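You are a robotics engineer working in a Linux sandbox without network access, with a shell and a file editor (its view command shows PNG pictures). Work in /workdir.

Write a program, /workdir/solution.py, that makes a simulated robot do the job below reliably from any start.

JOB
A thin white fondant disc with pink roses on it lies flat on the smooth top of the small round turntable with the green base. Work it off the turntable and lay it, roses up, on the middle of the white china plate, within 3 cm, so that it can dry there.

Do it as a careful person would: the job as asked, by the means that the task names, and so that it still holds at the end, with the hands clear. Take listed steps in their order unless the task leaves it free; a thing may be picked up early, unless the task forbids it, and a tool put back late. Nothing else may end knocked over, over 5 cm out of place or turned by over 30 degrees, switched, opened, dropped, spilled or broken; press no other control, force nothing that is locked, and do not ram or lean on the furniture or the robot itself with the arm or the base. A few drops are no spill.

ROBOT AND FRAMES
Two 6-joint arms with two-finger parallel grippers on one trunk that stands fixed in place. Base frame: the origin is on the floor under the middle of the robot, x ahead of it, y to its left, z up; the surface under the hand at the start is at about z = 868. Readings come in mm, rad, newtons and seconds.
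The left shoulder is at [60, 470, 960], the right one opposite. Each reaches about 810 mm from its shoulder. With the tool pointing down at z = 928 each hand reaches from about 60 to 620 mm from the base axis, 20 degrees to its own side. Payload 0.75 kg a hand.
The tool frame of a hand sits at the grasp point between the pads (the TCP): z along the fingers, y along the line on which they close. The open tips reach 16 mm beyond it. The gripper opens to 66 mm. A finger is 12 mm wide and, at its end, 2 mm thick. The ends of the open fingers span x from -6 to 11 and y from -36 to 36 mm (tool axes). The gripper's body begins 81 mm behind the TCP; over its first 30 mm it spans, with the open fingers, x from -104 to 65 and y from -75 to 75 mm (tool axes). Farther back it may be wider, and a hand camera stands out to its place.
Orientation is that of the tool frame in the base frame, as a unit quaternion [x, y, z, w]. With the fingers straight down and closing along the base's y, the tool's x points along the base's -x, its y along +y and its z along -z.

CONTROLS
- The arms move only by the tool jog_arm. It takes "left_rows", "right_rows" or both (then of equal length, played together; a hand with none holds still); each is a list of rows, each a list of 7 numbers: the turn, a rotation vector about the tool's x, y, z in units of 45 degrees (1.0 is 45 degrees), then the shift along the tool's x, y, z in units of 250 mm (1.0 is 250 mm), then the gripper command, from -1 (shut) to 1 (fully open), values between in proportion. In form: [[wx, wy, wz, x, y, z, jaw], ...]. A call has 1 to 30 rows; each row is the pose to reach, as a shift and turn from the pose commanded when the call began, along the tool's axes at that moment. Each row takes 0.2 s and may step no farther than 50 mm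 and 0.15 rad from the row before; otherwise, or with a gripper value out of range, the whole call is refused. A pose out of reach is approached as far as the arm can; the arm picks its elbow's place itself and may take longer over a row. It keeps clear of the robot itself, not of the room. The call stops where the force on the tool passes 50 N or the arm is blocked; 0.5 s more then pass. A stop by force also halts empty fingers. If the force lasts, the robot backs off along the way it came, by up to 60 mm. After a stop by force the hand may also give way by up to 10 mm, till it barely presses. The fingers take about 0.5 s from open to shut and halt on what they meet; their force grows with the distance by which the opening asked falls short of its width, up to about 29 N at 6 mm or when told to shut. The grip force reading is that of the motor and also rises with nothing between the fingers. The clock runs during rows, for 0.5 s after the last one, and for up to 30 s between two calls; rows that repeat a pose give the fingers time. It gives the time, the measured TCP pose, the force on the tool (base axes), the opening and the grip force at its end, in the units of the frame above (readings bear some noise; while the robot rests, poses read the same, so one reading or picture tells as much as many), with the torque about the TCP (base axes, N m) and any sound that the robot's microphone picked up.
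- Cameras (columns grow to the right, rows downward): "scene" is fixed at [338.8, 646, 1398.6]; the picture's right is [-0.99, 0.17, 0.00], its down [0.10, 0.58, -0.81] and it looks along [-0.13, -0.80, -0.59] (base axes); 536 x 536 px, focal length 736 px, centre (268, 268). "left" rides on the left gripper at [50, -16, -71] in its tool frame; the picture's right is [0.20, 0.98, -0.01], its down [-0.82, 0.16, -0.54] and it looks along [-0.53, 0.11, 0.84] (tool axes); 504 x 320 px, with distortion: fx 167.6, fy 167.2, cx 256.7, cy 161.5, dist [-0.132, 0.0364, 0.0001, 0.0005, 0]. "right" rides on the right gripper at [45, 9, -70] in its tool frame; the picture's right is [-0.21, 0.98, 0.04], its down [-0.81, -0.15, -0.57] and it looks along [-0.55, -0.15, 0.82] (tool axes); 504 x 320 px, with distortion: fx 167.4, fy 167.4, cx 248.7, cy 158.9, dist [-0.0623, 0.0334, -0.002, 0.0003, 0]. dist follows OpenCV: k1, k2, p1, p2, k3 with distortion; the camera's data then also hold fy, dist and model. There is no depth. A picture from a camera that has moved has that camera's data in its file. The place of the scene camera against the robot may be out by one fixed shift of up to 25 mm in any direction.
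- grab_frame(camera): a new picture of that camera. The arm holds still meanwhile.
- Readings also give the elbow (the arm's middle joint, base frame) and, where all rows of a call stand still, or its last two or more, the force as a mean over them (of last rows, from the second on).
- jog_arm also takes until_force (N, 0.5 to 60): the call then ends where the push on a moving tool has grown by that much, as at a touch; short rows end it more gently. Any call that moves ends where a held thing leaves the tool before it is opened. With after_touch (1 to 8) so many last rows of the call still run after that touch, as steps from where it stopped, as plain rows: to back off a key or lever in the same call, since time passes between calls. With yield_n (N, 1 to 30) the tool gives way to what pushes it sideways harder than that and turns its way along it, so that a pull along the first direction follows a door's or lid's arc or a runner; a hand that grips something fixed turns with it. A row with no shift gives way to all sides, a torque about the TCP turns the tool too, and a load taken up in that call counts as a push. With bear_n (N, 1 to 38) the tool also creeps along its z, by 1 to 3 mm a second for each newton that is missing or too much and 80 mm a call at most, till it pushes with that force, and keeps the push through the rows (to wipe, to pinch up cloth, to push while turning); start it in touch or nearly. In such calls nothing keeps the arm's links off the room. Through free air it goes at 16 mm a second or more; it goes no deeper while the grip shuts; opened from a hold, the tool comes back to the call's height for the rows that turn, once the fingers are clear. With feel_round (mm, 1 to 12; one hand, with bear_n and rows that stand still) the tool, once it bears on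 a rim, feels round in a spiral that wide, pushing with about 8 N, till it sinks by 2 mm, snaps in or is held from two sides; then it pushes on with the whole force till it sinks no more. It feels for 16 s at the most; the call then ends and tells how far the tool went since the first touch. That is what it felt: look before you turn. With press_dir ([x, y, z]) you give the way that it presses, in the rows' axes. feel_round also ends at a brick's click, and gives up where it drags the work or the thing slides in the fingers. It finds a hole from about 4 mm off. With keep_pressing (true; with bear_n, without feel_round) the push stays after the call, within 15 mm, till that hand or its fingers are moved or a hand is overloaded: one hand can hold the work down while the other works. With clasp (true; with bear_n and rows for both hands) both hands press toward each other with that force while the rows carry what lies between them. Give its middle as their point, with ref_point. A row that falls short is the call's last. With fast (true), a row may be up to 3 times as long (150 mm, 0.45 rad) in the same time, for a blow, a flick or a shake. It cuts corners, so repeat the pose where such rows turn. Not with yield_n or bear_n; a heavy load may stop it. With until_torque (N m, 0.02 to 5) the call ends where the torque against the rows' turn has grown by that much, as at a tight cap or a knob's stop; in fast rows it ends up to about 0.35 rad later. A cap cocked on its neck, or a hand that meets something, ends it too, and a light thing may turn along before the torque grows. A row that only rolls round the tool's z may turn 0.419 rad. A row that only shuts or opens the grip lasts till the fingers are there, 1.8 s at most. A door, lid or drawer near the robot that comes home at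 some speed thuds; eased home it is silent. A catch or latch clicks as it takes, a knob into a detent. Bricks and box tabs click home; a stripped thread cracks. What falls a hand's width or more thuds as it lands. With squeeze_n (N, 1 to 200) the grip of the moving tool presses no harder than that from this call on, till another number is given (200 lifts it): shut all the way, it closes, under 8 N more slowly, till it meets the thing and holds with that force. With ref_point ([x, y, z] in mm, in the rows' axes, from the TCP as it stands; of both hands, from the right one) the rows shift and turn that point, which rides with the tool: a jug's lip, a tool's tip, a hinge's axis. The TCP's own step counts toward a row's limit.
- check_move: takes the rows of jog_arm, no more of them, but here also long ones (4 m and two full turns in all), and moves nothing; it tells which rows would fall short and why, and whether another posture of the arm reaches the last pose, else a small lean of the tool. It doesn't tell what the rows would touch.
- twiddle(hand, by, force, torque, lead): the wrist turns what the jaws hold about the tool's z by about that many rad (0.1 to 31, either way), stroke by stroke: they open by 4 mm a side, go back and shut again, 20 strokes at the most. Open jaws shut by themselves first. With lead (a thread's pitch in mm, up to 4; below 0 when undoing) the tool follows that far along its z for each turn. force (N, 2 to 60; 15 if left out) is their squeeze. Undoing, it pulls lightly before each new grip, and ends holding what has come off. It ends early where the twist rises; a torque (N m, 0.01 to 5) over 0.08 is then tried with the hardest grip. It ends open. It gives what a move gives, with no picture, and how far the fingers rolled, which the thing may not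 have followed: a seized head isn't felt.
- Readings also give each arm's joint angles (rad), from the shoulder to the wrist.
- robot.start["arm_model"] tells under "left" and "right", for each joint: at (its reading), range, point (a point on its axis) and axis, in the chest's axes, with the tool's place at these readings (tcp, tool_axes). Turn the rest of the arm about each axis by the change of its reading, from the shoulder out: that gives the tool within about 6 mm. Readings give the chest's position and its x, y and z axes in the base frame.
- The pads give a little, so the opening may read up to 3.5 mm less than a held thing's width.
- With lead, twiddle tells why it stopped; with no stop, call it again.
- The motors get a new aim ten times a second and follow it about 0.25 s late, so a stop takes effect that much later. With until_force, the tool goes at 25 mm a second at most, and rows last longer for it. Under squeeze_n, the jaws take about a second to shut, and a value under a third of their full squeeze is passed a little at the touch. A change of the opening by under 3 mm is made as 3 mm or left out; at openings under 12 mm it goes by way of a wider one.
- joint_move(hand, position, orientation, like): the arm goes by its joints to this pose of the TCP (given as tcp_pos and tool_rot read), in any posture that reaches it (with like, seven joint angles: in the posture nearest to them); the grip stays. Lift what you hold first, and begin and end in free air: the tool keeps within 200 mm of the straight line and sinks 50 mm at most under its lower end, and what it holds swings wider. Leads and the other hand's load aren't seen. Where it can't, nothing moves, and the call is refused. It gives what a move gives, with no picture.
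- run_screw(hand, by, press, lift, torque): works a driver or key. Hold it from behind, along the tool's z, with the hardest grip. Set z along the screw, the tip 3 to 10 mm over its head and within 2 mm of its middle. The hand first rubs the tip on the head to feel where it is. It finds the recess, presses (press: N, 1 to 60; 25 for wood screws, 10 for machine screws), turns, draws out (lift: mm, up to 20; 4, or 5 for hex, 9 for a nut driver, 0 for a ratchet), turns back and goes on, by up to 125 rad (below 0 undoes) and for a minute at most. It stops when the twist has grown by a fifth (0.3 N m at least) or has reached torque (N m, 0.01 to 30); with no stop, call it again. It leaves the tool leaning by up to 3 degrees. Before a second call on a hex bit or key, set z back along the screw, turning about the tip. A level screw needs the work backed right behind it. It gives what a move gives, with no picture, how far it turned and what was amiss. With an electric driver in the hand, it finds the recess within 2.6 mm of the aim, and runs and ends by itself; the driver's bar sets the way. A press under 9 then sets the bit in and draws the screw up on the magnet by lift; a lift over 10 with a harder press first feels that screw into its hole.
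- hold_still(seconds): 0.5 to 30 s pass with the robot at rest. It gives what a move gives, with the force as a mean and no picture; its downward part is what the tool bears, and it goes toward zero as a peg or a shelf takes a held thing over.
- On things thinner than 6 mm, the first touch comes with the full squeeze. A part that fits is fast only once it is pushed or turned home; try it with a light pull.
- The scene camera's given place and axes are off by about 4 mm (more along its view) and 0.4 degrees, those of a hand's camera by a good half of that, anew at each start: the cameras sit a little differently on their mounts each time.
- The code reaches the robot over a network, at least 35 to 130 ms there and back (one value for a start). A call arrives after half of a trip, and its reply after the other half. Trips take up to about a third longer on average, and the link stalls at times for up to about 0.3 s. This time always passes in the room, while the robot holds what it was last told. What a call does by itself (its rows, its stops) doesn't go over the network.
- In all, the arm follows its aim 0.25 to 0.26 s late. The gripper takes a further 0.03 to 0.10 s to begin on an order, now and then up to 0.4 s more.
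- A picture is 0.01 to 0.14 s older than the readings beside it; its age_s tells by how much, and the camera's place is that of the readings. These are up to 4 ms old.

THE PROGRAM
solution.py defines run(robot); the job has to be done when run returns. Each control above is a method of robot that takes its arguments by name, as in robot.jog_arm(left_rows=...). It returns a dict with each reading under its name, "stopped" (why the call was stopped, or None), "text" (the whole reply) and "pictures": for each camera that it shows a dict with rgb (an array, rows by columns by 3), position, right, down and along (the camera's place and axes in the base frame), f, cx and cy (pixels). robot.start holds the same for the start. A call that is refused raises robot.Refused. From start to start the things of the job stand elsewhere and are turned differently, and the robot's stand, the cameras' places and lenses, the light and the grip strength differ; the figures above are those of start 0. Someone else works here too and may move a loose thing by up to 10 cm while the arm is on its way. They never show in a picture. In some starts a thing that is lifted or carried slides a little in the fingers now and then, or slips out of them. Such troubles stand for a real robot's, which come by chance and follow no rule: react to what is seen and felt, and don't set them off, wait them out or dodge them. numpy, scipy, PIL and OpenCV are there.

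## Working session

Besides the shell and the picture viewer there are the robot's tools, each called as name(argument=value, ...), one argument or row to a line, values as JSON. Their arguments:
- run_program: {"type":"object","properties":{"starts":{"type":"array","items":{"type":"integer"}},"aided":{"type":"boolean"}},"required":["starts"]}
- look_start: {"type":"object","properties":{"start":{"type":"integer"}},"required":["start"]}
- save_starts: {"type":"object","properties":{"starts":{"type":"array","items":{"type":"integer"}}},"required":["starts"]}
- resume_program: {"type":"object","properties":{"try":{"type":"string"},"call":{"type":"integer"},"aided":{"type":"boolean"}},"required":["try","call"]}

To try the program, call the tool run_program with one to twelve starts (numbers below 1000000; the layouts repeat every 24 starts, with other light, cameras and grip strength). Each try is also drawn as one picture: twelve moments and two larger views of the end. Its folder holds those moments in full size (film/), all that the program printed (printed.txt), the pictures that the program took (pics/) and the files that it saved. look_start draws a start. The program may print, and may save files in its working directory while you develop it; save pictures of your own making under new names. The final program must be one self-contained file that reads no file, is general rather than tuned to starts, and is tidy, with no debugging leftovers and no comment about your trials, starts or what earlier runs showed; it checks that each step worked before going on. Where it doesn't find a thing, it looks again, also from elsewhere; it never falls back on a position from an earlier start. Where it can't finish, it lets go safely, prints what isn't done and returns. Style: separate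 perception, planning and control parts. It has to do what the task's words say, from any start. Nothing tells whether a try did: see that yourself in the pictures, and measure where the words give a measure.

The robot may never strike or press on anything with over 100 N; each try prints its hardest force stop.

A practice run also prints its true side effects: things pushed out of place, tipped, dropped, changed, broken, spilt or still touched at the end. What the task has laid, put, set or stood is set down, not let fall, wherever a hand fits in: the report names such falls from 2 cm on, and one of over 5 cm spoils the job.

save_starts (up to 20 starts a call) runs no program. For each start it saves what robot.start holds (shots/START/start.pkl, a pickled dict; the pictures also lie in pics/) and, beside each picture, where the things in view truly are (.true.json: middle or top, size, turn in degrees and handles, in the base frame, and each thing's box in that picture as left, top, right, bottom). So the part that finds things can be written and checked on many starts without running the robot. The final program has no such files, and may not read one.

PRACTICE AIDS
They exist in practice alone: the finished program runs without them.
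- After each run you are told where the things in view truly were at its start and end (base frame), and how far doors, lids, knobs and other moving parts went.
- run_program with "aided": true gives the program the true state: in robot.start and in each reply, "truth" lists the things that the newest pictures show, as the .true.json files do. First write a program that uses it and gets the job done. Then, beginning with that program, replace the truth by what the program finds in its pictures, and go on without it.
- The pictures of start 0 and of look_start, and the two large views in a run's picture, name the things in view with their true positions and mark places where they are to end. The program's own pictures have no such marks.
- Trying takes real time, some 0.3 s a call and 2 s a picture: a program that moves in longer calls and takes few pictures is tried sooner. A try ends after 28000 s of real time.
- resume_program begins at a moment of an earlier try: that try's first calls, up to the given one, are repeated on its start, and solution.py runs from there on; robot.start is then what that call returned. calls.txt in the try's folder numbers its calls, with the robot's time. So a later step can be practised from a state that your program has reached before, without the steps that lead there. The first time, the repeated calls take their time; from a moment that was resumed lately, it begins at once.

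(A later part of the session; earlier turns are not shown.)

```bash
cd /workdir && cat dev/build.sh && wc -l src/*.py && cat runs/016_start22/out.txt | head -80
```

```text
#!/bin/sh
cd /workdir; cat src/*.py > solution.py; [ "$1" = final ] || cat dev/hooks.py >> solution.py
[ -n "$2" ] && echo "$2" >> solution.py
python3 -c "import solution"; rm -rf __pycache__
  177 src/00_head.py
  320 src/10_perc.py
  336 src/20_est.py
  263 src/30_plan.py
  149 src/40_ctl.py
  328 src/50_job.py
 1573 total
   mode {'m': 'nudge', 'n': 0, 'off': array([-30, -22,   0])}
  3 look find_disc      dpt top d [ 5.7 18.9] oh-23.7 tip229.4 corr [ -6.9 -12.  -19.8] | m5 (64 19 0) | m5 (38 37 0) TRUE d[ 5. 19.  8.] tilt 0 top[431.0, -133.0] spin 0.0
  4 move k_around/reach [  4.5  18.9 106.4] err [1.  0.3 0.4] gap 66.0
  6 look r>/look_around dpt top d [ 5.2 18.6] oh-24.0 tip103.6 corr [-1.6 -3.2 -2.1] | m5 (59 20 0) | m8 (41 60 76) TRUE d[ 5. 19.  8.] tilt 0 top[431.0, -133.0] spin 0.0
  7 move k_around/reach [14.4 18.6 57.3] err [-1.5 -1.3 -0.9] gap 66.0
  9 look r>/look_around dpt top d [ 5.2 18.5] oh-23.9 tip53.8 corr [ 0.3 -0.6 -1.6] | m5 (59 18 0) | m10 (20 49 66) TRUE d[ 5. 19.  8.] tilt 0 top[431.0, -133.0] spin 0.0
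    plan_grasp {'raked': False} (0.54, (0, 27, -1, 1))
    plan_raking {} (array([-2.6, -9.4, -2.1]), array([ 0.6,  2. , -9.8]))
    plan_raking {} (array([-2.6, -9.4, -2.1]), array([ 0.6,  2. , -9.8]))
 10 grip 28.793140106056132 -> 29.0 0.1
 11 move ke/feel_ground [14.9 56.9 25. ] err [ 1.9  2.4 -0.1] gap 29.0
 13 look l_ground/watch dpt top d [ 5.2 18.5] oh-23.8 tip23.7 corr [-0.2 -0.5 -0.1] | m3 (59 23 0) | m10 (23 29 32) TRUE d[ 5. 19.  8.] tilt 0 top[431.0, -133.0] spin 0.0
 14 move ke/feel_ground [14.9 56.9  9. ] err [1.  0.2 3.8] gap 29.0
 16 look l_ground/watch dpt top d [ 5.2 18.5] oh-23.8 tip11.5 corr [-0.1 -0.1 -0.3] | m3 (58 22 0) | m10 (19 25 28) TRUE d[ 5. 19.  8.] tilt 0 top[431.0, -133.0] spin 0.0
 19 look l_ground/watch dpt top d [ 5.3 18.4] oh-23.8 tip1.5 corr [-0.6 -0.1 -0.4] | m3 (58 22 0) | m10 (24 19 23) TRUE d[ 6. 19.  8.] tilt 0 top[431.0, -133.0] spin -2.2
 22 look l_ground/watch dpt top d [ 5.3 18.4] oh-23.8 tip1.2 corr [-0.5  0.2  0. ] | mc (58 21 0) | m10 (21 19 23) TRUE d[ 6. 18.  8.] tilt 0 top[431.0, -133.0] spin -3.1
 23 move l_ground/shift [18.9 57.8 21.5] err [-2.5  0.5 -2.4] gap 29.0
 24 move ng_to_rim/rake [16.8 59.5 23. ] err [-2.3 -0.5 -2.2] gap 29.0
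 26 look rake/watch     dpt top d [ 5.1 18.3] oh-23.5 tip20.0 corr [0.4 0.1 0.1] | m3 (58 22 0) | m10 (19 28 32) TRUE d[ 6. 19.  8.] tilt 0 top[431.0, -133.0] spin -1.5
 27 move ng_to_rim/rake [16.6 59.6 10. ] err [-0.2  0.7  0.1] gap 29.0
 29 look rake/watch     dpt top d [ 5.1 18.3] oh-23.4 tip9.0 corr [ 0.1 -0.2 -0.1] | m3 (58 21 0) | m10 (21 23 27) TRUE d[ 6. 19.  8.] tilt 0 top[431.0, -133.0] spin -1.5
 30 move ng_to_rim/rake [16.7 59.6  2.5] err [ 0.6  0.7 -0.3] gap 29.0
 32 look rake/watch     dpt top d [ 5.1 18.3] oh-23.4 tip1.1 corr [ 0.2 -0.1 -0. ] | (0 19 0) (53 19 0) m3 (53 19 0) | m10 (16 19 23) TRUE d[ 6. 19.  8.] tilt 0 top[431.0, -133.0] spin -1.5
 33 move rake/stroke    [13.7 49.   2.5] err [0.5 0.5 0.2] gap 29.0
 35 look stroke/watch   dpt top d [ 4.8 16.6] oh-25.1 tip1.8 corr [0.3 0.3 0.1] | m3 (55 21 0) | m10 (12 18 36) TRUE d[ 5. 17.  8.] tilt 0 top[431.0, -133.0] spin -1.5
 36 move rake/stroke    [10.3 36.8  2.5] err [-0.4  1.   1.4] gap 29.0
 38 look stroke/watch   dpt top d [0.6 4.8] oh-37.6 tip2.8 corr [-0.1  0.1 -0.1] | m3 (52 22 0) | m10 (13 23 39) TRUE d[1. 5. 8.] tilt 0 top[431.0, -133.0] spin -1.5
 39 move rake/stroke    [ 9.1 32.6  2.5] err [0.8 0.1 1. ] gap 29.0
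 41 look stroke/watch   dpt top d [ 0.6 -0.5] oh-41.7 tip2.5 corr [ 0.3 -0.   0. ] | m3 (53 22 0) | m10 (14 20 43) TRUE d[1. 0. 8.] tilt 0 top[431.0, -133.0] spin -1.5
 42 move rake/shift     [11.8 38.4  7.6] err [-1.6 -1.  -2.3] gap 29.0
 43 move rake/shift     [10.2 37.4 60.3] err [-0.9  0.3 -0. ] gap 29.0
    plan_raking {} (array([-9.8,  0.1, -2.1]), array([ 2.1, -0. , -9.8]))
 44 grip 28.3725915943134 -> 29.0 0.0
 45 move ng_to_rim/rake [43.  -0.8 23. ] err [ 0.3  1.  -1.5] gap 29.0
 47 look rake/watch     dpt top d [ 0.1 -1.4] oh-41.0 tip20.3 corr [ 0.8 -0.4 -0.2] | m5 (53 22 0) | m10 (20 25 41) TRUE d[ 0. -1.  8.] tilt 0 top[431.0, -133.0] spin -1.5
 48 move ng_to_rim/rake [42.6 -1.7 10. ] err [-0.6 -0.1 -0.7] gap 29.0
 50 look rake/watch     dpt top d [ 0.  -1.6] oh-40.9 tip8.4 corr [ 0.2 -0.4  0.1] | m5 (51 21 0) | m10 (19 17 29) TRUE d[ 0. -1.  8.] tilt 0 top[431.0, -133.0] spin -1.5
 51 move ng_to_rim/rake [42.5 -1.9  2.5] err [-0.8  1.2  0.6] gap 29.0
 53 look rake/watch     dpt top d [ 0.1 -1.6] oh-40.8 tip2.1 corr [-0.1  0.   0.1] | m4 (54 22 0) | m10 (15 17 26) TRUE d[ 0. -1.  8.] tilt 0 top[431.0, -133.0] spin -1.5
 54 move rake/stroke    [31.6 -1.5  2.5] err [0.2 0.3 1.4] gap 29.0
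 56 look stroke/watch   dpt top d [-2.5 -1.3] oh-39.6 tip2.9 corr [-0.2  0.1  0. ] | m3 (54 19 0) | m10 (15 18 29) TRUE d[-2. -1.  8.] tilt 0 top[431.0, -133.0] spin -1.6
 57 move rake/stroke    [17.9 -0.6  2.5] err [1.3 0.1 1.7] gap 29.0
 59 look stroke/watch   dpt top d [-14.9  -1.3] oh-27.6 tip3.0 corr [ 0.1 -0.1 -0.1] | m3 (53 15 0) | m10 (12 21 31) TRUE d[-15.  -1.   8.] tilt 0 top[431.0, -133.0] spin -1.7
 60 move rake/stroke    [ 5.6 -0.5  2.5] err [0.5 0.3 1.3] gap 29.0
 62 look stroke/watch   dpt top d [-27.9  -1. ] oh-14.5 tip2.9 corr [ 0.1 -0.   0.1] | m3 (55 18 0) | m10 (13 26 26) TRUE d[-28.  -1.   8.] tilt 0 top[431.0, -133.0] spin -1.7
 63 move rake/stroke    [-7.5 -0.4  2.5] err [1.2 0.2 0.8] gap 29.0
 65 look stroke/watch   dpt top d [-39.9  -0.5] oh-2.5 tip2.4 corr [ 0.2 -0.1  0.2] | m3 (55 11 0) | m9 (10 34 31) TRUE d[-40.   0.   8.] tilt 0 top[431.0, -133.0] spin -2.4
 66 move rake/stroke    [-19.5  -0.3   2.5] err [ 0.3 -0.8  0.2] gap 29.0
 68 look stroke/watch   dpt top d [-53.5  -1.6] oh11.0 tip1.5 corr [ 0.2  0.1 -0.2] | m3 (55 10 0) | m9 (13 28 24) TRUE d[-54.  -1.   8.] tilt 0 top[431.0, -133.0] spin -2.2
 69 move rake/stroke    [-28.5  -0.3   2.5] err [ 0.5  0.3 -0.8] gap 29.0
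 71 look stroke/watch   dpt top d [-62.9  -0.4] oh20.4 tip0.9 corr [-0.5  0.1  0.2] | m3 (54 12 0) | m9 (14 27 21) TRUE d[-63.  -1.   8.] tilt 0 top[431.0, -133.0] spin -2.6
 72 move rake/shift     [-22.5   0.1   5.9] err [ 0.5  0.1 -0.5] gap 29.0
 73 move rake/shift     [-22.    0.2  60.5] err [ 2.6  1.1 -1. ] gap 29.0
 75 look take/watch     dpt top d [-62.9  -0.4] oh20.4 tip57.8 corr [ 0.3  0.4 -0.6] | m5 (54 12 0) | m10 (29 38 73) TRUE d[-63.   0.   8.] tilt 0 top[431.0, -133.0] spin -2.7
    plan_grasp {'raked': True} (0.0, (0, 27, -1, 1))
 76 move take/reach     [-89.2  -0.6  96.8] err [-0.4 -0.4 -0.5] gap 29.0
 77 grip 34.0 -> 34.1 0.0
 79 look take           dpt top d [-62.9  -0.3] oh20.5 tip79.4 corr [-1.3  0.3 -0.7] | m5 (53 12 0) | m6 (17 35 61) TRUE d[-63.   0.   8.] tilt 0 top[431.0, -133.0] spin -2.7
 80 move take           [-100.2   -0.6   46.8] err [ 0.  -1.1  0.3] gap 34.1
 82 look take           dpt top d [-62.9  -0.4] oh20.4 tip31.4 corr [ 0.4 -0.7  0.4] | m5 (51 12 0) | m4 (28 33 47) TRUE d[-63.   0.   8.] tilt 0 top[431.0, -133.0] spin -2.7
 83 move take           [-100.2   -0.6    7.8] err [-0.1  1.2  0.7] gap 34.1
 85 look take           dpt top d [-62.9  -0.3] oh20.5 tip-7.8 corr [ 0.1 -0.4 -0.2] | m5 (52 12 0) | m5 (32 36 20) TRUE d[-63.   0.   8.] tilt 0 top[431.0, -133.0] spin -2.7
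 86 move take           [-74.2  -0.3   1.8] err [-0.8 -0.4 -1.2] gap 34.1
 88 look take           dpt top d [-62.9  -0.3] oh20.4 tip-15.5 corr [0.5 0.4 0. ] | m5 (52 12 0) | m5 (29 41 20) TRUE d[-63.   0.   8.] tilt 0 top[431.0, -133.0] spin -2.7
 89 move take           [-74.   -0.4  26.2] err [ 0.2 -0.3 -0.3] gap 34.1
 90 grip 0 -> 3.1 7.0
 91 move take           [-74.   -0.4  44.2] err [ 0.4 -1.6 -0. ] gap 3.1
 93 look lay            t   top d [-63.   -0.3] oh20.5 tip41.9 corr [-1.   0.4  0. ] | (54 14 0) | (0 24 39) TRUE d[-58.  -2.  42.] tilt 27 top[431.0, -133.0] spin -2.7
    plan_laying {} (0.0, (0, 52, -1, 1))
 94 move lay            [  3.  145.8  51.9] err [-1.7  1.6 -1. ] gap 3.1
 96 look lay            p   top d [-63.   -0.5] oh20.6 tip47.2 corr [ 0.  -0.6 -1.6] | (47 14 0) (47 14 0) (47 14 0) | (32 0 0) TRUE d[ 15. 147.  44.] tilt 38 top[431.0, -133.0] spin -2.7
    plan_laying {} (0.0, (0, 52, -1, 1))
 97 move lay            [  2.9 145.6   6.7] err [-0.2 -0.6 -1.9] gap 3.1
 99 look lay            p   top d [-63.1  -0.5] oh20.6 tip3.4 corr [ 0.2 -0.4  0.5] | (44 13 0) | (35 0 0) TRUE d[ 17. 145.   0.] tilt 38 top[431.0, -133.0] spin -2.7
100 move lay            [  2.8 145.5  -9.3] err [-0.  -0.7 -0.5] gap 3.1
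102 look lay            p   top d [-63.1  -0.6] oh20.6 tip-11.5 corr [ 0.1 -0.2  0.3] | (44 13 0) | (27 0 0) TRUE d[ 17. 145. -16.] tilt 38 top[431.0, -133.0] spin -2.7
103 grip 46.0 -> 46.1 0.1
104 move lay            [  1.2 145.5 -20. ] err [0.8 1.5 1.1] gap 46.1
105 move lay            [ -3.8 131.  -23.2] err [ 0.  -0.6  1. ] gap 46.1
106 move lay            [-17.  122.9 -32.2] err [0.7 1.2 2.5] gap 46.1
```

```bash
cd /workdir && cat src/00_head.py src/10_perc.py
```

```text
"""Move a fondant disc from an icing turntable to the middle of a china plate.

The fingertips rake the disc until it stands out over the turntable's rim. The hand
then takes it by its faces, carries it low to the plate and lets it down far edge first.

Parts: geometry, perception (marks and rims in pictures), estimation (one fit of
the things' places and of the cameras' errors), planning (kinematics and hand
poses), control (slack-compensated arm moves) and the job's steps.
Units: mm, rad, N; places are in the base frame unless said otherwise.
"""
import contextlib
import itertools
from collections import namedtuple

import cv2
import numpy as np
from scipy import ndimage
from scipy.spatial.transform import Rotation

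# ---------------------------------------------------------------------------
# What the things and the hand look like
# ---------------------------------------------------------------------------

# Middles of the painted roses and of their leaves, in disc radii, seen from above.
ROSES = np.array([[-0.127, 0.633], [0.361, 0.230], [-0.365, -0.103],
                  [0.383, -0.434], [-0.216, -0.635]])
LEAVES = np.array([[-0.335, 0.503], [0.165, 0.383], [-0.222, -0.303],
                   [0.508, -0.213], [0.035, -0.639]])
MARKS = np.vstack([ROSES, LEAVES])
ROSE_RADIUS = 0.165

DISC_RADIUS = 33.0                 # about; each size is measured anew
DISC_THICKNESS = 4.4
TOP_WALL = 8.0                     # thickness of the turntable's top
TOP_RINGS = (0.308, 0.564, 0.82)   # its guide rings, in its radii
PLATE_WALL = 2.0                   # thickness of the plate's rim
PLATE_BELOW_TOP = 29.0             # the plate's rim under the turntable's top
PLATE_DEPTH = 13.0                 # its floor under its rim
PLATE_SLOPE = (0.74, 0.93)         # where it rises from the floor to the rim, in its radii
PLATE_FOOT = 0.5                   # a touch within this share of its radius does not tip it
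PLATE_HEIGHT = 20.0                # its rim over the table
RIM_NOISE = {"top": 0.8, "plate": 1.5}   # pixels

TIPS = np.array([3.9, 0.0, 16.0])  # the point between the fingertips, in the tool's frame
TIP_HALF_WIDTH = 4.8
# A finger's outline as its hand's camera sees it, from its tip's middle with y outward.
FINGER_EDGES = np.array([[[8.8, 10.8, -20], [4.7, 2.4, 0]], [[4.7, 0, 0], [-4.7, 0, 0]],
                         [[-4.7, 0, 0], [-11.9, 1.9, -20]]])
FULL_GAP = 66.0
DECK_FRONT, DECK_TOP = 170.0, 833.0   # the deck on which the arms stand

UP = np.array([0.0, 0.0, 1.0])


# ---------------------------------------------------------------------------
# Geometry
# ---------------------------------------------------------------------------

Pose = namedtuple("Pose", "place axes")   # of a hand: the point between its fingertips


def turn(vector):
    """Rotation matrix of a rotation vector."""
    x, y, z = vector
    angle = np.sqrt(x * x + y * y + z * z)
    if angle < 1e-12:
        return np.eye(3)
    k = np.array([[0, -z, y], [z, 0, -x], [-y, x, 0]]) / angle
    return np.eye(3) + np.sin(angle) * k + (1 - np.cos(angle)) * (k @ k)


def turn_vector(matrix):
    return Rotation.from_matrix(matrix).as_rotvec()


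def along(heading):
    """Level unit vector of a heading."""
    return np.array([np.cos(heading), np.sin(heading), 0.0])


def heading_of(vector):
    return float(np.arctan2(vector[1], vector[0]))


def wrapped(angle):
    return (angle + np.pi) % (2 * np.pi) - np.pi


def length(vectors):
    return np.linalg.norm(vectors, axis=-1)


def unit(vectors):
    return vectors / np.maximum(length(vectors), 1e-9)[..., None]


def level(vector):
    return np.array([vector[0], vector[1], 0.0])


def circle(centre, radius, angles):
    return centre + radius * np.stack([np.cos(angles), np.sin(angles), 0 * angles], -1)


def between(start, end, share):
    """The pose at that share of the straight way from one pose to another."""
    return Pose(start.place + share * (end.place - start.place),
                turn(share * turn_vector(end.axes @ start.axes.T)) @ start.axes)


def separation(start, end):
    """The distance and the angle between two poses."""
    return length(end.place - start.place), length(turn_vector(end.axes @ start.axes.T))


def fingertips(pose, gap):
    """The four corners of the fingers' ends."""
    corners = itertools.product((-TIP_HALF_WIDTH, TIP_HALF_WIDTH), (-gap / 2 - 1, gap / 2 + 1), [0])
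    return pose.place + np.array(list(corners)) @ pose.axes.T


class Linkage:
    """The kinematics of one arm, from the model that the robot gives."""

    def __init__(self, start, side):
        model, chest = start["arm_model"][side], np.array(start["chest position"], float)
        self.joints = np.flatnonzero(length(np.array(model["axis"])) > 0.5)
        self.zero = np.array(model["at"])[self.joints]
        self.lowest, self.highest = np.array(model["range"])[self.joints].T
        self.points = np.array(model["point"])[self.joints] + chest
        self.hinges = unit(np.array(model["axis"])[self.joints])
        self.shoulder = self.points[1]
        axes = Rotation.from_matrix(np.transpose(model["tool_axes"])).as_matrix()
        self.hand = Pose(model["tcp"] + chest + axes @ TIPS, axes)

    def forward(self, angles):
        """The hand's pose, and a point and the axis of each joint."""
        axes, shift, points, hinges = np.eye(3), np.zeros(3), [], []
        for point, hinge, angle in zip(self.points, self.hinges, angles - self.zero):
            points.append(axes @ point + shift)
            hinges.append(axes @ hinge)
            axes = axes @ turn(hinge * angle)
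            shift = points[-1] - axes @ point
        pose = Pose(axes @ self.hand.place + shift, axes @ self.hand.axes)
        return pose, np.array(points), np.array(hinges)

    def pose(self, angles):
        return self.forward(angles)[0]

    def spans(self, pose):
        """Whether the outstretched arm is long enough for the pose."""
        shoulder, elbow, wrist = self.points[[1, 2, 4]]
        needed = pose.place + pose.axes @ self.hand.axes.T @ (wrist - self.hand.place) - shoulder
        return length(needed) < length(elbow - shoulder) + length(wrist - elbow)

    def loads(self, angles):
        """The moments of the arm's weight about its joints; about 1 at a shoulder half stretched."""
        _, points, hinges = self.forward(angles)
        order = np.arange(len(points))
        return sum(weight * (order < joint) * np.cross(points[joint] - points, hinges)[:, 2]
                   for joint, weight in ((2, 0.002), (4, 0.0016)))

    def angles_for(self, pose, near):
        """The joint angles next to near that give the pose, or None."""
        angles, lever = near, 200.0
        for _ in range(25):
            now, points, hinges = self.forward(angles)
            miss = np.r_[pose.place - now.place, lever * turn_vector(pose.axes @ now.axes.T)]
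            if length(miss) < 0.03:
                return angles
            slopes = np.vstack([np.cross(hinges, now.place - points).T, lever * hinges.T])
            step = np.linalg.solve(slopes.T @ slopes + 9 * np.eye(len(angles)), slopes.T @ miss)
            angles = np.clip(angles + step * min(1, 0.4 / np.abs(step).max()),
                             self.lowest, self.highest)
        return None


# ---------------------------------------------------------------------------
# Perception
# ---------------------------------------------------------------------------

Marks = namedtuple("Marks", "numbers pixels noise")
NO_MARKS = Marks(np.zeros(0, int), np.zeros((0, 2)), 1.0)


class Picture:
    """A picture, its lens, and the best known place and axes of its camera."""

    def __init__(self, data):
        self.rgb = np.asarray(data["rgb"], np.float32)
        self.place = np.array(data["position"], float)
        self.axes = Rotation.from_matrix(
            np.column_stack([data["right"], data["down"], data["along"]])).as_matrix()
        self.focal = np.array([data["f"], data.get("fy") or data["f"]], float)
        self.middle = np.array([data["cx"], data["cy"]], float)
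        dist = data.get("dist")
        self.dist = np.zeros(5) if dist is None else np.array(dist, float)
        self.size = np.array(self.rgb.shape[1::-1])

    def lens(self, points):
        """Pixels of points given in the camera's axes."""
        depth = np.maximum(points[..., 2], 0.2 * length(points))
        x, y = points[..., 0] / depth, points[..., 1] / depth
        k1, k2, p1, p2, k3 = self.dist
        r2 = x * x + y * y
        gain = 1 + r2 * (k1 + r2 * (k2 + r2 * k3))
        return np.stack([x * gain + 2 * p1 * x * y + p2 * (r2 + 2 * x * x),
                         y * gain + p1 * (r2 + 2 * y * y) + 2 * p2 * x * y],
                        -1) * self.focal + self.middle

    def project(self, points):
        return self.lens((points - self.place) @ self.axes)

    def shows(self, points, margin=1.0):
        """Which points lie within the picture's frame."""
        seen = (points - self.place) @ self.axes
        pixels = self.lens(seen)
        inside = np.all((pixels >= margin) & (pixels <= self.size - 1 - margin), -1)
        return inside & (seen[..., 2] > 0.48 * length(seen))

    def rays(self, pixels):
        matrix = np.array([[self.focal[0], 0, self.middle[0]],
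                           [0, self.focal[1], self.middle[1]], [0, 0, 1]])
        flat = cv2.undistortPointsIter(np.array(pixels, float).reshape(-1, 1, 2), matrix,
                                       self.dist, None, None, (3, 40, 1e-6)).reshape(-1, 2)
        return unit(np.column_stack([flat, np.ones(len(flat))])) @ self.axes.T

    def on_level(self, pixels, height):
        """Where the rays through pixels meet the level plane at that height."""
        rays = self.rays(pixels)
        return self.place + rays * ((height - self.place[2]) / np.minimum(rays[:, 2:], -1e-3))

    def sample(self, pixels, image=None):
        pixels = np.asarray(pixels, np.float32)
        return cv2.remap(self.rgb if image is None else image, pixels[..., 0], pixels[..., 1],
                         cv2.INTER_LINEAR, borderMode=cv2.BORDER_REPLICATE)


def pinkness(rgb):
    """Red over green, against the picture's colour cast: roses high, leaves below zero."""
    ratio = np.log((rgb[..., 0] + 25) / (rgb[..., 1] + 25))
    light = rgb.mean(-1)
    return ratio - np.median(ratio[light >= np.percentile(light, 75)])


def pink_blobs(picture, height, radii):
    """Middles of the roundish pink patches on white, as they would lie at that height.

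    Only patches whose radius would be within radii count; the pinkest come first.
    """
    pink = cv2.GaussianBlur(pinkness(picture.rgb), (0, 0), 0.6)
    ring = circle(np.zeros(3), 1.0, np.linspace(0, 2 * np.pi, 12, endpoint=False))
    blobs = []
    for threshold in (0.3, 0.16, 0.08):
        outlines, _ = cv2.findContours((pink > threshold).astype(np.uint8),
                                       cv2.RETR_LIST, cv2.CHAIN_APPROX_NONE)
        for outline in outlines:
            if not 4 <= len(outline) <= 400 or cv2.contourArea(outline, True) > 0:
                continue
            corners = outline[:, 0, None] + 0.5 * np.array([[1, 0], [-1, 0], [0, 1], [0, -1]])
            hull = cv2.convexHull(corners.reshape(-1, 2).astype(np.float32))[:, 0]
            moments = cv2.moments(picture.on_level(hull, height)[:, :2].astype(np.float32))
            area = moments["m00"]
            radius = np.sqrt(area / np.pi)
            if (not radii[0] < radius < radii[1]
                    or (moments["mu20"] + moments["mu02"]) * 2 * np.pi > 1.5 * area ** 2):
                continue
            middle = np.array([moments["m10"] / area, moments["m01"] / area, height])
            if any(length(middle - other) < reach for _, other, reach in blobs):
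                continue
            pixels = picture.project(middle + radius * np.array([0.5 * ring, 1.6 * ring]))
            inner, outer = np.median(picture.sample(pixels, pink), 1)
            inner_green, outer_green = np.median(picture.sample(pixels)[..., 1], 1)
            if inner - outer > 0.08 and outer_green > max(1.08 * inner_green, 35):
                blobs.append((inner - outer, middle, radius))
    blobs.sort(key=lambda blob: -blob[0])
    return np.reshape([middle for _, middle, _ in blobs[:25]], (-1, 3))


def disc_axes(radius, yaw):
    """The two axes, a radius long, of a level disc's painted face."""
    return radius * np.array([along(yaw), along(yaw + np.pi / 2)])


def find_disc(picture, height, radii, expected=None):
    """Search the picture for the roses of a level disc whose face is at that height.

    Returns (middle, radius, yaw) of the best match with a radius within radii, or None.
    A match that agrees with expected, (middle, yaw), needs less to show for itself.
    """
    blobs = pink_blobs(picture, height, ROSE_RADIUS * np.array([0.45 * radii[0], 2 * radii[1]]))
    spots = blobs[:, 0] + 1j * blobs[:, 1]
    roses = ROSES[:, 0] + 1j * ROSES[:, 1]
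    matches = set()
    for a, b in itertools.combinations(range(len(spots)), 2):
        if abs(spots[a] - spots[b]) > 1.4 * radii[1]:
            continue
        for i, j in itertools.permutations(range(len(roses)), 2):
            factor = (spots[a] - spots[b]) / (roses[i] - roses[j])
            if radii[0] <= abs(factor) <= radii[1]:
                misses = np.abs((spots[a] + factor * (roses - roses[i]))[:, None] - spots)
                hit = np.flatnonzero(misses.min(1) < 0.17 * abs(factor))
                matches.add((tuple(hit), tuple(misses.argmin(1)[hit])))
    best, best_score = None, 3.3
    for hit, partners in sorted(matches, key=lambda match: (-len(match[0]), match[1]))[:60]:
        factor, middle = np.polyfit(roses[list(hit)], spots[list(partners)], 1)
        middle = np.array([middle.real, middle.imag, height])
        score = pattern_score(picture, middle, disc_axes(abs(factor), np.angle(factor)))
        score = min(score, len(hit) + 0.6)
        if expected and abs(wrapped(np.angle(factor) - expected[1])) < 0.35:
            score += 1.6 if length(middle - expected[0]) < 15 else 0.8
        if score > best_score:
            best, best_score = (middle, abs(factor), np.angle(factor)), score
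    return best


class Face:
    """The disc's painted face as a picture shows it, drawn flat, with its white as 1."""

    def __init__(self, picture, middle, axes, cells):
        steps = np.linspace(-1, 1, cells)
        self.grid = np.stack(np.meshgrid(steps, steps), -1)
        self.cell_area = (steps[1] - steps[0]) ** 2
        points = middle + self.grid @ axes
        self.to_mark = length(self.grid[None] - MARKS[:, None, None])
        self.shown = picture.shows(points)
        leafless = (self.to_mark[5:].min(0) > 0.17) & (length(self.grid) < 0.92)
        self.blank = leafless & (self.to_mark[:5].min(0) > 1.4 * ROSE_RADIUS)
        rgb = picture.sample(picture.project(points))
        whites = rgb[self.blank & self.shown]
        if len(whites) < 10:
            whites = np.full((1, 3), 255.0)
        light = whites.mean(1)
        self.white = np.median(whites[light >= 0.7 * np.percentile(light, 90)], 0) + 1
        rgb = (rgb / self.white).astype(np.float32)
        dark = rgb.max(-1) < np.where(self.blank, 0.5, 0.35)
        self.hidden = ~self.shown | (dark & leafless & (rgb[..., 0] - rgb[..., 1] < 0.1))
        self.clear = ~ndimage.binary_dilation(self.hidden, iterations=cells // 13)
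        weight = (self.blank & self.clear).astype(np.float32)
        shade = ((cv2.GaussianBlur(rgb * weight[..., None], (0, 0), cells / 14) + 0.01)
                 / (cv2.GaussianBlur(weight, (0, 0), cells / 14)[..., None] + 0.01))
        self.rgb = rgb / shade
        self.pink = self.rgb[..., 0] - self.rgb[..., 1]
        self.green = 1 - self.rgb[..., ::2].mean(-1) - 3 * np.maximum(self.pink - 0.1, 0)


def pattern_score(picture, middle, axes):
    """About how many roses with their leaves show where a disc so placed would have them."""
    face = Face(picture, middle, axes, 40)
    blank = face.clear & face.blank
    if blank.sum() < 60 or face.white.mean() < 35:
        return 0.0
    least_pink = 0.012 + 4 * np.abs(face.pink[blank]).mean()
    least_green = 0.03 + 4 * np.abs(face.green[blank]).mean()
    score = -6 * least_pink
    for rose, leaf in zip(face.to_mark[:5] < ROSE_RADIUS, face.to_mark[5:] < 0.09):
        if face.clear[rose].mean() < 0.5 or face.rgb[rose][:, 0].mean() < 0.4:
            continue
        score += 0.6 * np.clip(face.pink[rose & face.clear].mean() / least_pink - 1, -2, 1)
        if face.clear[leaf].all():
            score += 0.5 * np.clip(face.green[leaf].max() / least_green - 1, -1, 1)
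    return score


def measure_marks(picture, middle, axes):
    """The roses and leaves that show whole, near where a rough match of the disc has them.

    If they are too few, the roses of that match stand in for them.
    """
    face = Face(picture, middle, axes, 130)
    numbers, places = [], []
    for number, distance in enumerate(face.to_mark):
        is_rose = number < len(ROSES)
        reach, area = (0.28, np.pi * ROSE_RADIUS ** 2) if is_rose else (0.18, 0.015)
        outline = picture.project(middle + (MARKS[number] + [[0, 0], [0.1, 0], [0, 0.1]]) @ axes)
        sharpness = np.linalg.svd(outline[1:] - outline[0], compute_uv=False)[1]
        strength = face.pink if is_rose else face.green
        peak = np.percentile(strength[distance < 0.6 * reach], 80 if is_rose else 90)
        if peak < (0.08 if is_rose else 0.25) or sharpness < (0.6 if is_rose else 2.5):
            continue
        labels, count = ndimage.label((strength > 0.45 * peak) & (distance < reach))
        patch = labels == 1 + np.argmax(np.bincount(labels.ravel(), minlength=count + 1)[1:])
        if face.hidden[ndimage.binary_dilation(patch, iterations=3)].any():
            continue
        moments = cv2.moments(cv2.convexHull(face.grid[patch].astype(np.float32)))
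        if not 0.35 * area < moments["m00"] < 2.0 * area:
            continue
        numbers.append(number)
        places.append([moments["m10"] / moments["m00"], moments["m01"] / moments["m00"]])
    if len(numbers) < 3:
        return Marks(np.arange(len(ROSES)), picture.project(middle + ROSES @ axes), 1.5)
    return Marks(np.array(numbers), picture.project(middle + np.array(places) @ axes), 0.5)


def measure_rim(picture, centre, radius, angles, window, line=False):
    """Look across a circle's image, within window pixels, for a step in colour or a dark line.

    Returns the angles at which one shows, its pixels there, and the outward normals.
    """
    points = circle(centre, radius, angles)
    shown = picture.shows(points, margin=window + 3)
    angles, pixels = angles[shown], picture.project(points[shown])
    if not len(angles):
        return angles, pixels, pixels
    tangents = unit(picture.project(circle(centre, radius, angles + 0.01)) - pixels)
    normals = np.column_stack([-tangents[:, 1], tangents[:, 0]])
    offsets = np.arange(-window - 3, window + 3.01, 0.25)
    profiles = picture.sample(pixels[:, None] + offsets[:, None] * normals[:, None])
    light = profiles.mean(-1)
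    white = np.percentile(light[:, :8].mean(1), 80) + 1
    if line:
        response = ndimage.gaussian_filter1d(light - light.mean(1, keepdims=True), 4, axis=1, order=2) * 16
        floor = 0.006 * white
    else:
        response = length(ndimage.gaussian_filter1d(profiles, 3, axis=1, order=1)) * 4 / np.sqrt(3)
        floor = 0.02 * white
    response = response[:, 12:-12]
    best = response.argmax(1)
    good = ((response.max(1) > floor) & (best > 0) & (best < response.shape[1] - 1)
            & (light.min(1) > (0.6 if line else 0.2) * white) & (light[:, :8].mean(1) > 0.6 * white))
    found = pixels + offsets[12 + best][:, None] * normals
    return angles[good], found[good], normals[good]


def find_round(picture, near, within, radii, wall=0.0, avoid=None):
    """Search for a plain, light, round thing with its rim at the height of near.

    Its middle lies within that distance of near, and off the circle avoid, (middle, radius).
    wall is the height of a rim whose lower edge is the outline on the camera's side.
    Returns (middle, radius) or None.
    """
    cell = 2.5
    half = int((within + radii[1] + 20) / cell)
    steps = cell * np.arange(-half, half + 1)
    points = near + np.stack([*np.meshgrid(steps, steps), np.zeros((len(steps),) * 2)], -1)
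    shown = picture.shows(points, margin=2)
    flat = np.log(cv2.GaussianBlur(picture.sample(picture.project(points)), (0, 0), 0.9) + 10)
    light = flat.mean(-1)
    if shown.sum() < 100:
        return None
    lit = shown & (light > np.percentile(light[shown], 90) - 0.9)
    slopes = np.stack(np.gradient(flat, axis=(1, 0)), -1) * shown[..., None, None]
    steepness = np.sqrt((slopes ** 2).sum(-1).mean(-1))
    plain = (lit & (steepness < 0.012)).astype(np.float32)
    angles = np.linspace(0, 2 * np.pi, 48, endpoint=False)
    edges = []
    for angle in angles[:24]:
        across = np.sqrt(((slopes @ along(angle)[:2]) ** 2).mean(-1))
        edges.append((across / (across + 0.02) * (across / (steepness + 1e-9)) ** 8)
                     .astype(np.float32))
    span = int(within / cell)
    middles = points[half - span:half + span + 1, half - span:half + span + 1]
    to_camera = level(picture.place - near) / (picture.place[2] - near[2])

    def shifted(image, offset):
        column, row = half + np.clip(np.rint(offset[:2] / cell).astype(int), span - half, half - span)
        return image[row - span:row + span + 1, column - span:column + span + 1]

    best, best_score = None, 0.25
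    for radius in np.arange(radii[0], radii[1] + 1e-6, 2.0):
        rim = inside = 0
        for k, way in enumerate(circle(np.zeros(3), 1.0, angles)):
            rim = rim + shifted(edges[k % 24], way * (radius + wall * max(0, way @ to_camera)))
            inside = inside + shifted(plain, way * radius * (0.2, 0.44, 0.69)[k % 3])
        score = rim / len(angles) * np.minimum(1, 0.15 + inside / len(angles))
        score[length(middles - near) > within] = 0
        if avoid is not None:
            score[length((middles - avoid[0])[..., :2]) < 0.85 * (avoid[1] + radius)] = 0
        if score.max() > best_score:
            best_score = score.max()
            best = middles[np.unravel_index(score.argmax(), score.shape)], radius
    return best


def measure_finger(picture, edges):
    """Find a dark finger's outline near where its edges, pairs of points, are expected.

    Returns which of the points along them show, their pixels, and the edges' normals there.
    """
    pixels = picture.project(edges)
    ways = unit(pixels[:, -1] - pixels[:, 0])
    normals = np.repeat(np.column_stack([-ways[:, 1], ways[:, 0]]), edges.shape[1], 0)
    pixels = pixels.reshape(-1, 2)
    normals *= np.sign(((pixels - pixels.mean(0)) * normals).sum(1, keepdims=True))
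    light = picture.rgb.mean(-1)
    shifts = np.array(list(itertools.product(np.arange(-16, 17), repeat=2)))
    outside, inside = (picture.sample(pixels + shifts[:, None] + side * normals, light)
                       for side in (1.5, -1.5))
    contrast = np.minimum((outside - inside) / (outside + inside + 10), 0.3)
    pixels = pixels + shifts[contrast.sum(1).argmax()]
    offsets = np.arange(-5, 5.01, 0.125)
    profiles = picture.sample(pixels[:, None] + offsets[:, None] * normals[:, None], light)
    found = offsets[ndimage.gaussian_filter1d(profiles, 5, axis=1, order=1).argmax(1)]
    good = (np.abs(found) < 2.5) & (profiles[:, -12] > 1.4 * profiles[:, 12:40].min(1) + 5)
    return good, (pixels + found[:, None] * normals)[good], normals[good]
```

```bash
cd /workdir && cat src/20_est.py
```

```text
# ---------------------------------------------------------------------------
# Estimation
# ---------------------------------------------------------------------------

Rim = namedtuple("Rim", "thing share angles pixels normals")   # share: of the thing's radius
View = namedtuple("View", "aimed windows")   # aimed() gives the picture as the belief places it


class Belief:
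    """A Gaussian over named groups of numbers, kept by an iterated Kalman filter."""

    def __init__(self, **groups):
        self.slices, means, spreads = {}, [], []
        for name, (mean, spread) in groups.items():
            self.slices[name] = slice(len(means), len(means) + len(spread))
            means.extend(np.broadcast_to(mean, len(spread)))
            spreads.extend(spread)
        self.mean = np.array(means, float)
        self.cov = np.diag(np.square(spreads, dtype=float))

    def __getitem__(self, name):
        return self.mean[self.slices[name]]

    def save(self):
        return self.mean.copy(), self.cov.copy()

    def restore(self, saved):
        self.mean, self.cov = saved[0].copy(), saved[1].copy()

    def loosen(self, name, spread):
        part = self.slices[name]
        self.cov[part, part] += np.diag(np.square(np.broadcast_to(spread, len(self[name]))))

    def forget(self, name, spread):
        part = self.slices[name]
        self.mean[part], self.cov[part], self.cov[:, part] = 0, 0, 0
        self.loosen(name, spread)

    def supposing(self, **changes):
        """As save(), with each named group shifted and loosened by its (shift, spread)."""
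        present = self.save()
        for name, (shift, spread) in changes.items():
            self[name][:] += shift
            self.loosen(name, spread)
        supposed = self.save()
        self.restore(present)
        return supposed

    def fit(self, misses, prior=None, outlier=2.0):
        """Make misses(), given in standard deviations, small; returns how unlikely that was.

        prior is the belief as saved before this evidence; the present one if left out.
        """
        prior_mean, prior_cov = prior or self.save()
        firmness = np.linalg.inv(prior_cov)
        for _ in range(2):
            start, slopes = misses(), []
            for index in range(len(self.mean)):
                self.mean[index] += 1e-5
                slopes.append((misses() - start) / 1e-5)
                self.mean[index] -= 1e-5
            slopes, weights = np.array(slopes), np.ones(len(start))
            for _ in range(6):
                total = firmness + (slopes * weights) @ slopes.T
                step = np.linalg.solve(total, firmness @ (prior_mean - self.mean)
                                       - slopes @ (weights * start))
                weights = 1 / (1 + ((start + step @ slopes) / outlier) ** 2)
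            self.mean += step
        self.cov = np.linalg.inv(total)
        return (self.mean - prior_mean) @ firmness @ (self.mean - prior_mean)


def first_sight(picture, height):
    """The disc, the turntable's top and the plate as one picture shows them, or None.

    height is a first guess at the disc's; the disc's usual size then gives its distance.
    """
    disc = find_disc(picture, height, DISC_RADIUS * np.array([0.6, 1.5]))
    if disc is None:
        return None
    face = picture.place + (disc[0] - picture.place) * DISC_RADIUS / disc[1]
    top = find_round(picture, face - DISC_THICKNESS * UP, 75,
                     DISC_RADIUS * np.array([1.9, 2.9]), TOP_WALL)
    if top is None:
        return None
    plate = find_round(picture, top[0] - PLATE_BELOW_TOP * UP, 480,
                       DISC_RADIUS * np.array([2.6, 3.4]), PLATE_WALL, avoid=top)
    return plate and ((face, disc[2]), top, plate)


class Survey:
    """Where the things and the working hand truly are, as all pictures so far tell it.

    The disc rests on the turntable's "top", on the "plate" or on the "table".
    """

    ARM_ERRORS = dict(joints=[0.02] * 3 + [0.035] * 3, shift=[30] * 3, twist=[0.015] * 3,
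                      mount=[2.4] * 3)

    def __init__(self, sight):
        (face, yaw), top, plate = sight
        self.rest, self.held = "top", False
        self.linkage = self.angles = None
        self.hand_placed = False
        self.belief = Belief(
            top=([*top[0], top[1]], [80, 80, 80, 10]),
            plate=([*plate[0], plate[1]], [80, 80, 80, 10]),
            disc=([face[0], face[1], DISC_THICKNESS, yaw], [80, 80, 0.3, 0.2]),
            disc_radius=(DISC_RADIUS, [2.5]),
            scene_shift=(0, [12, 12, 12]), scene_twist=(0, [0.005] * 3),
            **{name: (0, spread) for name, spread in self.ARM_ERRORS.items()})
        self.belief.fit(lambda: np.array([(self.top[2] - self.plate[2] - PLATE_BELOW_TOP) / 5]))

    def use_arm(self, linkage, angles):
        """Make that arm's hand, of whose errors nothing is known yet, the working hand."""
        self.linkage, self.angles, self.hand_placed = linkage, angles, False
        for name, spread in self.ARM_ERRORS.items():
            self.belief.forget(name, spread)
        read = linkage.pose(angles).place
        self.belief.fit(lambda: (self.pose(angles).place - read) / 6)

    top = property(lambda self: self.belief["top"][:3].copy())
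    top_radius = property(lambda self: self.belief["top"][3])
    plate = property(lambda self: self.belief["plate"][:3].copy())
    plate_radius = property(lambda self: self.belief["plate"][3])
    disc_radius = property(lambda self: self.belief["disc_radius"][0])

    @property
    def disc(self):
        """The middle of the disc's painted face."""
        return self.belief["disc"][:3] + self.height(self.rest) * UP

    @property
    def overhang(self):
        return length(level(self.disc - self.top)) + self.disc_radius - self.top_radius

    @property
    def off_centre(self):
        return length(level(self.disc - self.plate))

    def height(self, rest):
        if rest == "top":
            return self.top[2]
        return self.plate[2] - (PLATE_DEPTH if rest == "plate" else PLATE_HEIGHT)

    def hover(self, points):
        """The least height of the points over what the disc rests on."""
        ground = self.height(self.rest)
        if self.rest == "plate":
            outward = length((points - self.plate)[:, :2]) / self.plate_radius
            ground += np.interp(outward, PLATE_SLOPE, [0, PLATE_DEPTH])
        return (points[:, 2] - ground).min()

    def rest_under(self, point):
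        if length(level(point - self.top)) < self.top_radius:
            return "top"
        return "plate" if length(level(point - self.plate)) < self.plate_radius else "table"

    def pose(self, angles):
        """The hand's true pose at these joint readings."""
        pose = self.linkage.pose(angles + self.belief["joints"])
        return Pose(pose.place + self.belief["shift"], pose.axes @ turn(self.belief["twist"]))

    def angles_for(self, pose, near):
        """The joint readings next to near at which the hand truly has the pose, or None."""
        angles = self.linkage.angles_for(self._of_linkage(pose), near + self.belief["joints"])
        return None if angles is None else angles - self.belief["joints"]

    def spans(self, pose):
        return self.linkage.spans(self._of_linkage(pose))

    def _of_linkage(self, pose):
        return Pose(pose.place - self.belief["shift"], pose.axes @ turn(-self.belief["twist"]))

    def note_touch(self, angles, gap):
        """The fingertips stand on what the disc rests on."""
        self.belief.fit(lambda: np.array([self.hover(fingertips(self.pose(angles), gap)) / 0.2]),
                        outlier=np.inf)

    def note_push(self, shift):
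        """The disc should have slid that far, and what it rests on may have stirred."""
        self.belief["disc"][:2] += shift[:2]
        self.belief.loosen("disc", [10, 10, self.rest == "plate", 0.3])
        if self.rest != "table":
            self.belief.loosen(self.rest, [1, 1, 0, 0])

    def see_fingers(self, picture, angles, gap):
        """Learn from the fingers' outlines in a hand's picture where its camera sits."""
        read = self.linkage.pose(angles)
        shares = np.linspace(0.2, 0.8, 6)[:, None]
        outline = FINGER_EDGES[:, :1] + shares * np.diff(FINGER_EDGES, axis=1) + [0, gap / 2, 0]

        def placed(points):
            return read.place + (points - self.belief["mount"]) @ read.axes.T

        fingers = [(edges.reshape(-1, 3), *measure_finger(picture, placed(edges)))
                   for edges in (outline, outline * [1, -1, 1])]
        self.belief.fit(lambda: np.concatenate(
            [((picture.project(placed(points[shown])) - pixels) * normals).sum(1) / 0.6
             for points, shown, pixels, normals in fingers]), outlier=1.0)

    def see_from_scene(self, picture):
        """Take in a picture of the scene camera; returns the names of the things that it shows."""
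        place, axes = picture.place, picture.axes

        def aimed():
            picture.place = place + self.belief["scene_shift"]
            picture.axes = turn(self.belief["scene_twist"]) @ axes
            return picture

        view = View(aimed, (4, 2))
        for name, wall in (("top", TOP_WALL), ("plate", PLATE_WALL)):
            self.belief.loosen(name, [0.3, 0.3, 0, 0])
            thing = self.belief[name]
            found = find_round(aimed(), thing[:3], 130, (thing[3], thing[3]), wall)
            if found is not None and length(found[0] - thing[:3]) > 5:
                moved = {name: ([*(found[0] - thing[:3]), 0], [20, 20, 0, 0])}
                self._choose(view, NO_MARKS, self.belief.save(), self.belief.supposing(**moved))
        return self._see(view, *self._find_disc(aimed()), dict(scene_shift=(0, 5)))

    def see_from_hand(self, picture, angles):
        """Take in a picture of the hand's camera; returns the names of the things that it shows."""
        read = self.linkage.pose(angles)
        place, axes = read.axes.T @ (picture.place - read.place), read.axes.T @ picture.axes

        def aimed():
            hand = self.pose(angles)
            picture.place = hand.place + hand.axes @ (place + self.belief["mount"])
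            picture.axes = hand.axes @ axes
            return picture

        distance, angle = separation(self.linkage.pose(self.angles), read)
        self.belief.loosen("shift", 0.7 + 0.008 * distance + 4 * angle)
        self.belief.loosen("twist", 0.003 + 0.00002 * distance + 0.01 * angle)
        self.angles = angles
        if self.hand_placed:
            rest, match = self._find_disc(aimed())
        else:
            rest, match = self.rest, find_disc(aimed(), self.disc[2],
                                               self.disc_radius * np.array([0.6, 1.7]))
            self.hand_placed = match is not None
        return self._see(View(aimed, (8, 4, 2)), rest, match, dict(shift=(0, 15), twist=(0, 0.03)))

    def _find_disc(self, picture):
        """What the disc rests on and its match in the picture, or twice None."""
        rests = sorted(("top", "plate", "table"), key=lambda name: name != self.rest)
        for rest in [] if self.held else rests:
            match = find_disc(picture, self.height(rest) + DISC_THICKNESS,
                              self.disc_radius * np.array([0.82, 1.2]),
                              expected=(self.disc, self.belief["disc"][3]))
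            if match and self.rest_under(match[0]) == rest:
                return rest, match
        return None, None

    def _see(self, view, rest, match, camera_off):
        """Fit a picture; returns the names of the things that it shows.

        A disc far from its expected place has been moved, unless the rims tell that the camera is off.
        """
        marks = NO_MARKS
        if match:
            middle, radius, yaw = match
            marks = measure_marks(view.aimed(), middle, disc_axes(radius, yaw))
            change = [*level(middle - self.disc), wrapped(yaw - self.belief["disc"][3])]
            moved = self.belief.supposing(disc=(change, [30, 30, 3 * (rest != "top"), 0.5]))
            if rest != self.rest or abs(change[3]) > 0.5:
                self.rest = rest
                self.belief.restore(moved)
            elif self._surprise(view, marks) > 25:
                self._choose(view, marks, moved, self.belief.supposing(**camera_off))
        seen = {rim.thing for rim in self._fit(view, marks) if len(rim.angles)}
        return seen | {"disc"} if match else seen

    def _surprise(self, view, marks):
        before = self.belief.save()
        surprise = self.belief.fit(lambda: self._misses(view.aimed(), marks, []), outlier=np.inf)
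        self.belief.restore(before)
        return surprise

    def _choose(self, view, marks, usual, unusual):
        """Adopt the usual belief, unless clearly more points of the rims bear out the other."""
        supports = []
        for supposed in (usual, unusual):
            self.belief.restore(supposed)
            supports.append(sum(len(rim.angles) for rim in self._fit(view, marks)))
        self.belief.restore(unusual if supports[1] > supports[0] + 10 else usual)

    def _fit(self, view, marks):
        """Fit the disc's marks first, then the rims too, sought within ever narrower windows."""
        prior, rims = self.belief.save(), []

        def misses():
            return self._misses(view.aimed(), marks, rims)

        self.belief.fit(misses, prior, outlier=np.inf)
        for window in view.windows:
            rims = self._measure_rims(view.aimed(), window)
            self.belief.fit(misses, prior, outlier=1.0)
        rims = [self._confirmed(view.aimed(), rim) for rim in self._measure_rims(view.aimed(), 4)]
        self.belief.fit(misses, prior)
        return rims

    def _misses(self, picture, marks, rims):
        axes = disc_axes(self.disc_radius, self.belief["disc"][3])
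        expected = picture.project(self.disc + MARKS[marks.numbers] @ axes)
        return np.concatenate([(expected - marks.pixels).ravel() / marks.noise]
                              + [self._rim_misses(picture, rim) / RIM_NOISE[rim.thing] for rim in rims])

    def _measure_rims(self, picture, window):
        """The plate's rim, the far rim of the turntable's top and, when near, its guide rings."""
        rings = TOP_RINGS if window < 5 and length(picture.place - self.top) < 300 else ()
        rims = []
        for name, share in [("plate", 1), ("top", 1)] + [("top", ring) for ring in rings]:
            centre, radius = self.belief[name][:3], share * self.belief[name][3]
            angles = np.linspace(0, 2 * np.pi, int(72 * share), endpoint=False)
            points = circle(centre, radius, angles)
            usable = length((points - self.disc)[:, :2]) > self.disc_radius + 10
            if name == "top" and share == 1:
                usable &= ((points - picture.place) * unit(points - centre)).sum(1) > -8
            rims.append(Rim(name, share, *measure_rim(picture, centre, radius, angles[usable],
                                                      window, line=share < 1)))
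        return rims

    def _rim_misses(self, picture, rim):
        thing = self.belief[rim.thing]
        expected = picture.project(circle(thing[:3], rim.share * thing[3], rim.angles))
        return ((expected - rim.pixels) * rim.normals).sum(1)

    def _confirmed(self, picture, rim):
        """The points that lie on the rim's circle; none unless they are many and most."""
        keep = np.abs(self._rim_misses(picture, rim)) < 1.1
        keep &= keep.sum() >= max(7, 0.55 * len(keep))
        return rim._replace(angles=rim.angles[keep], pixels=rim.pixels[keep],
                            normals=rim.normals[keep])
```

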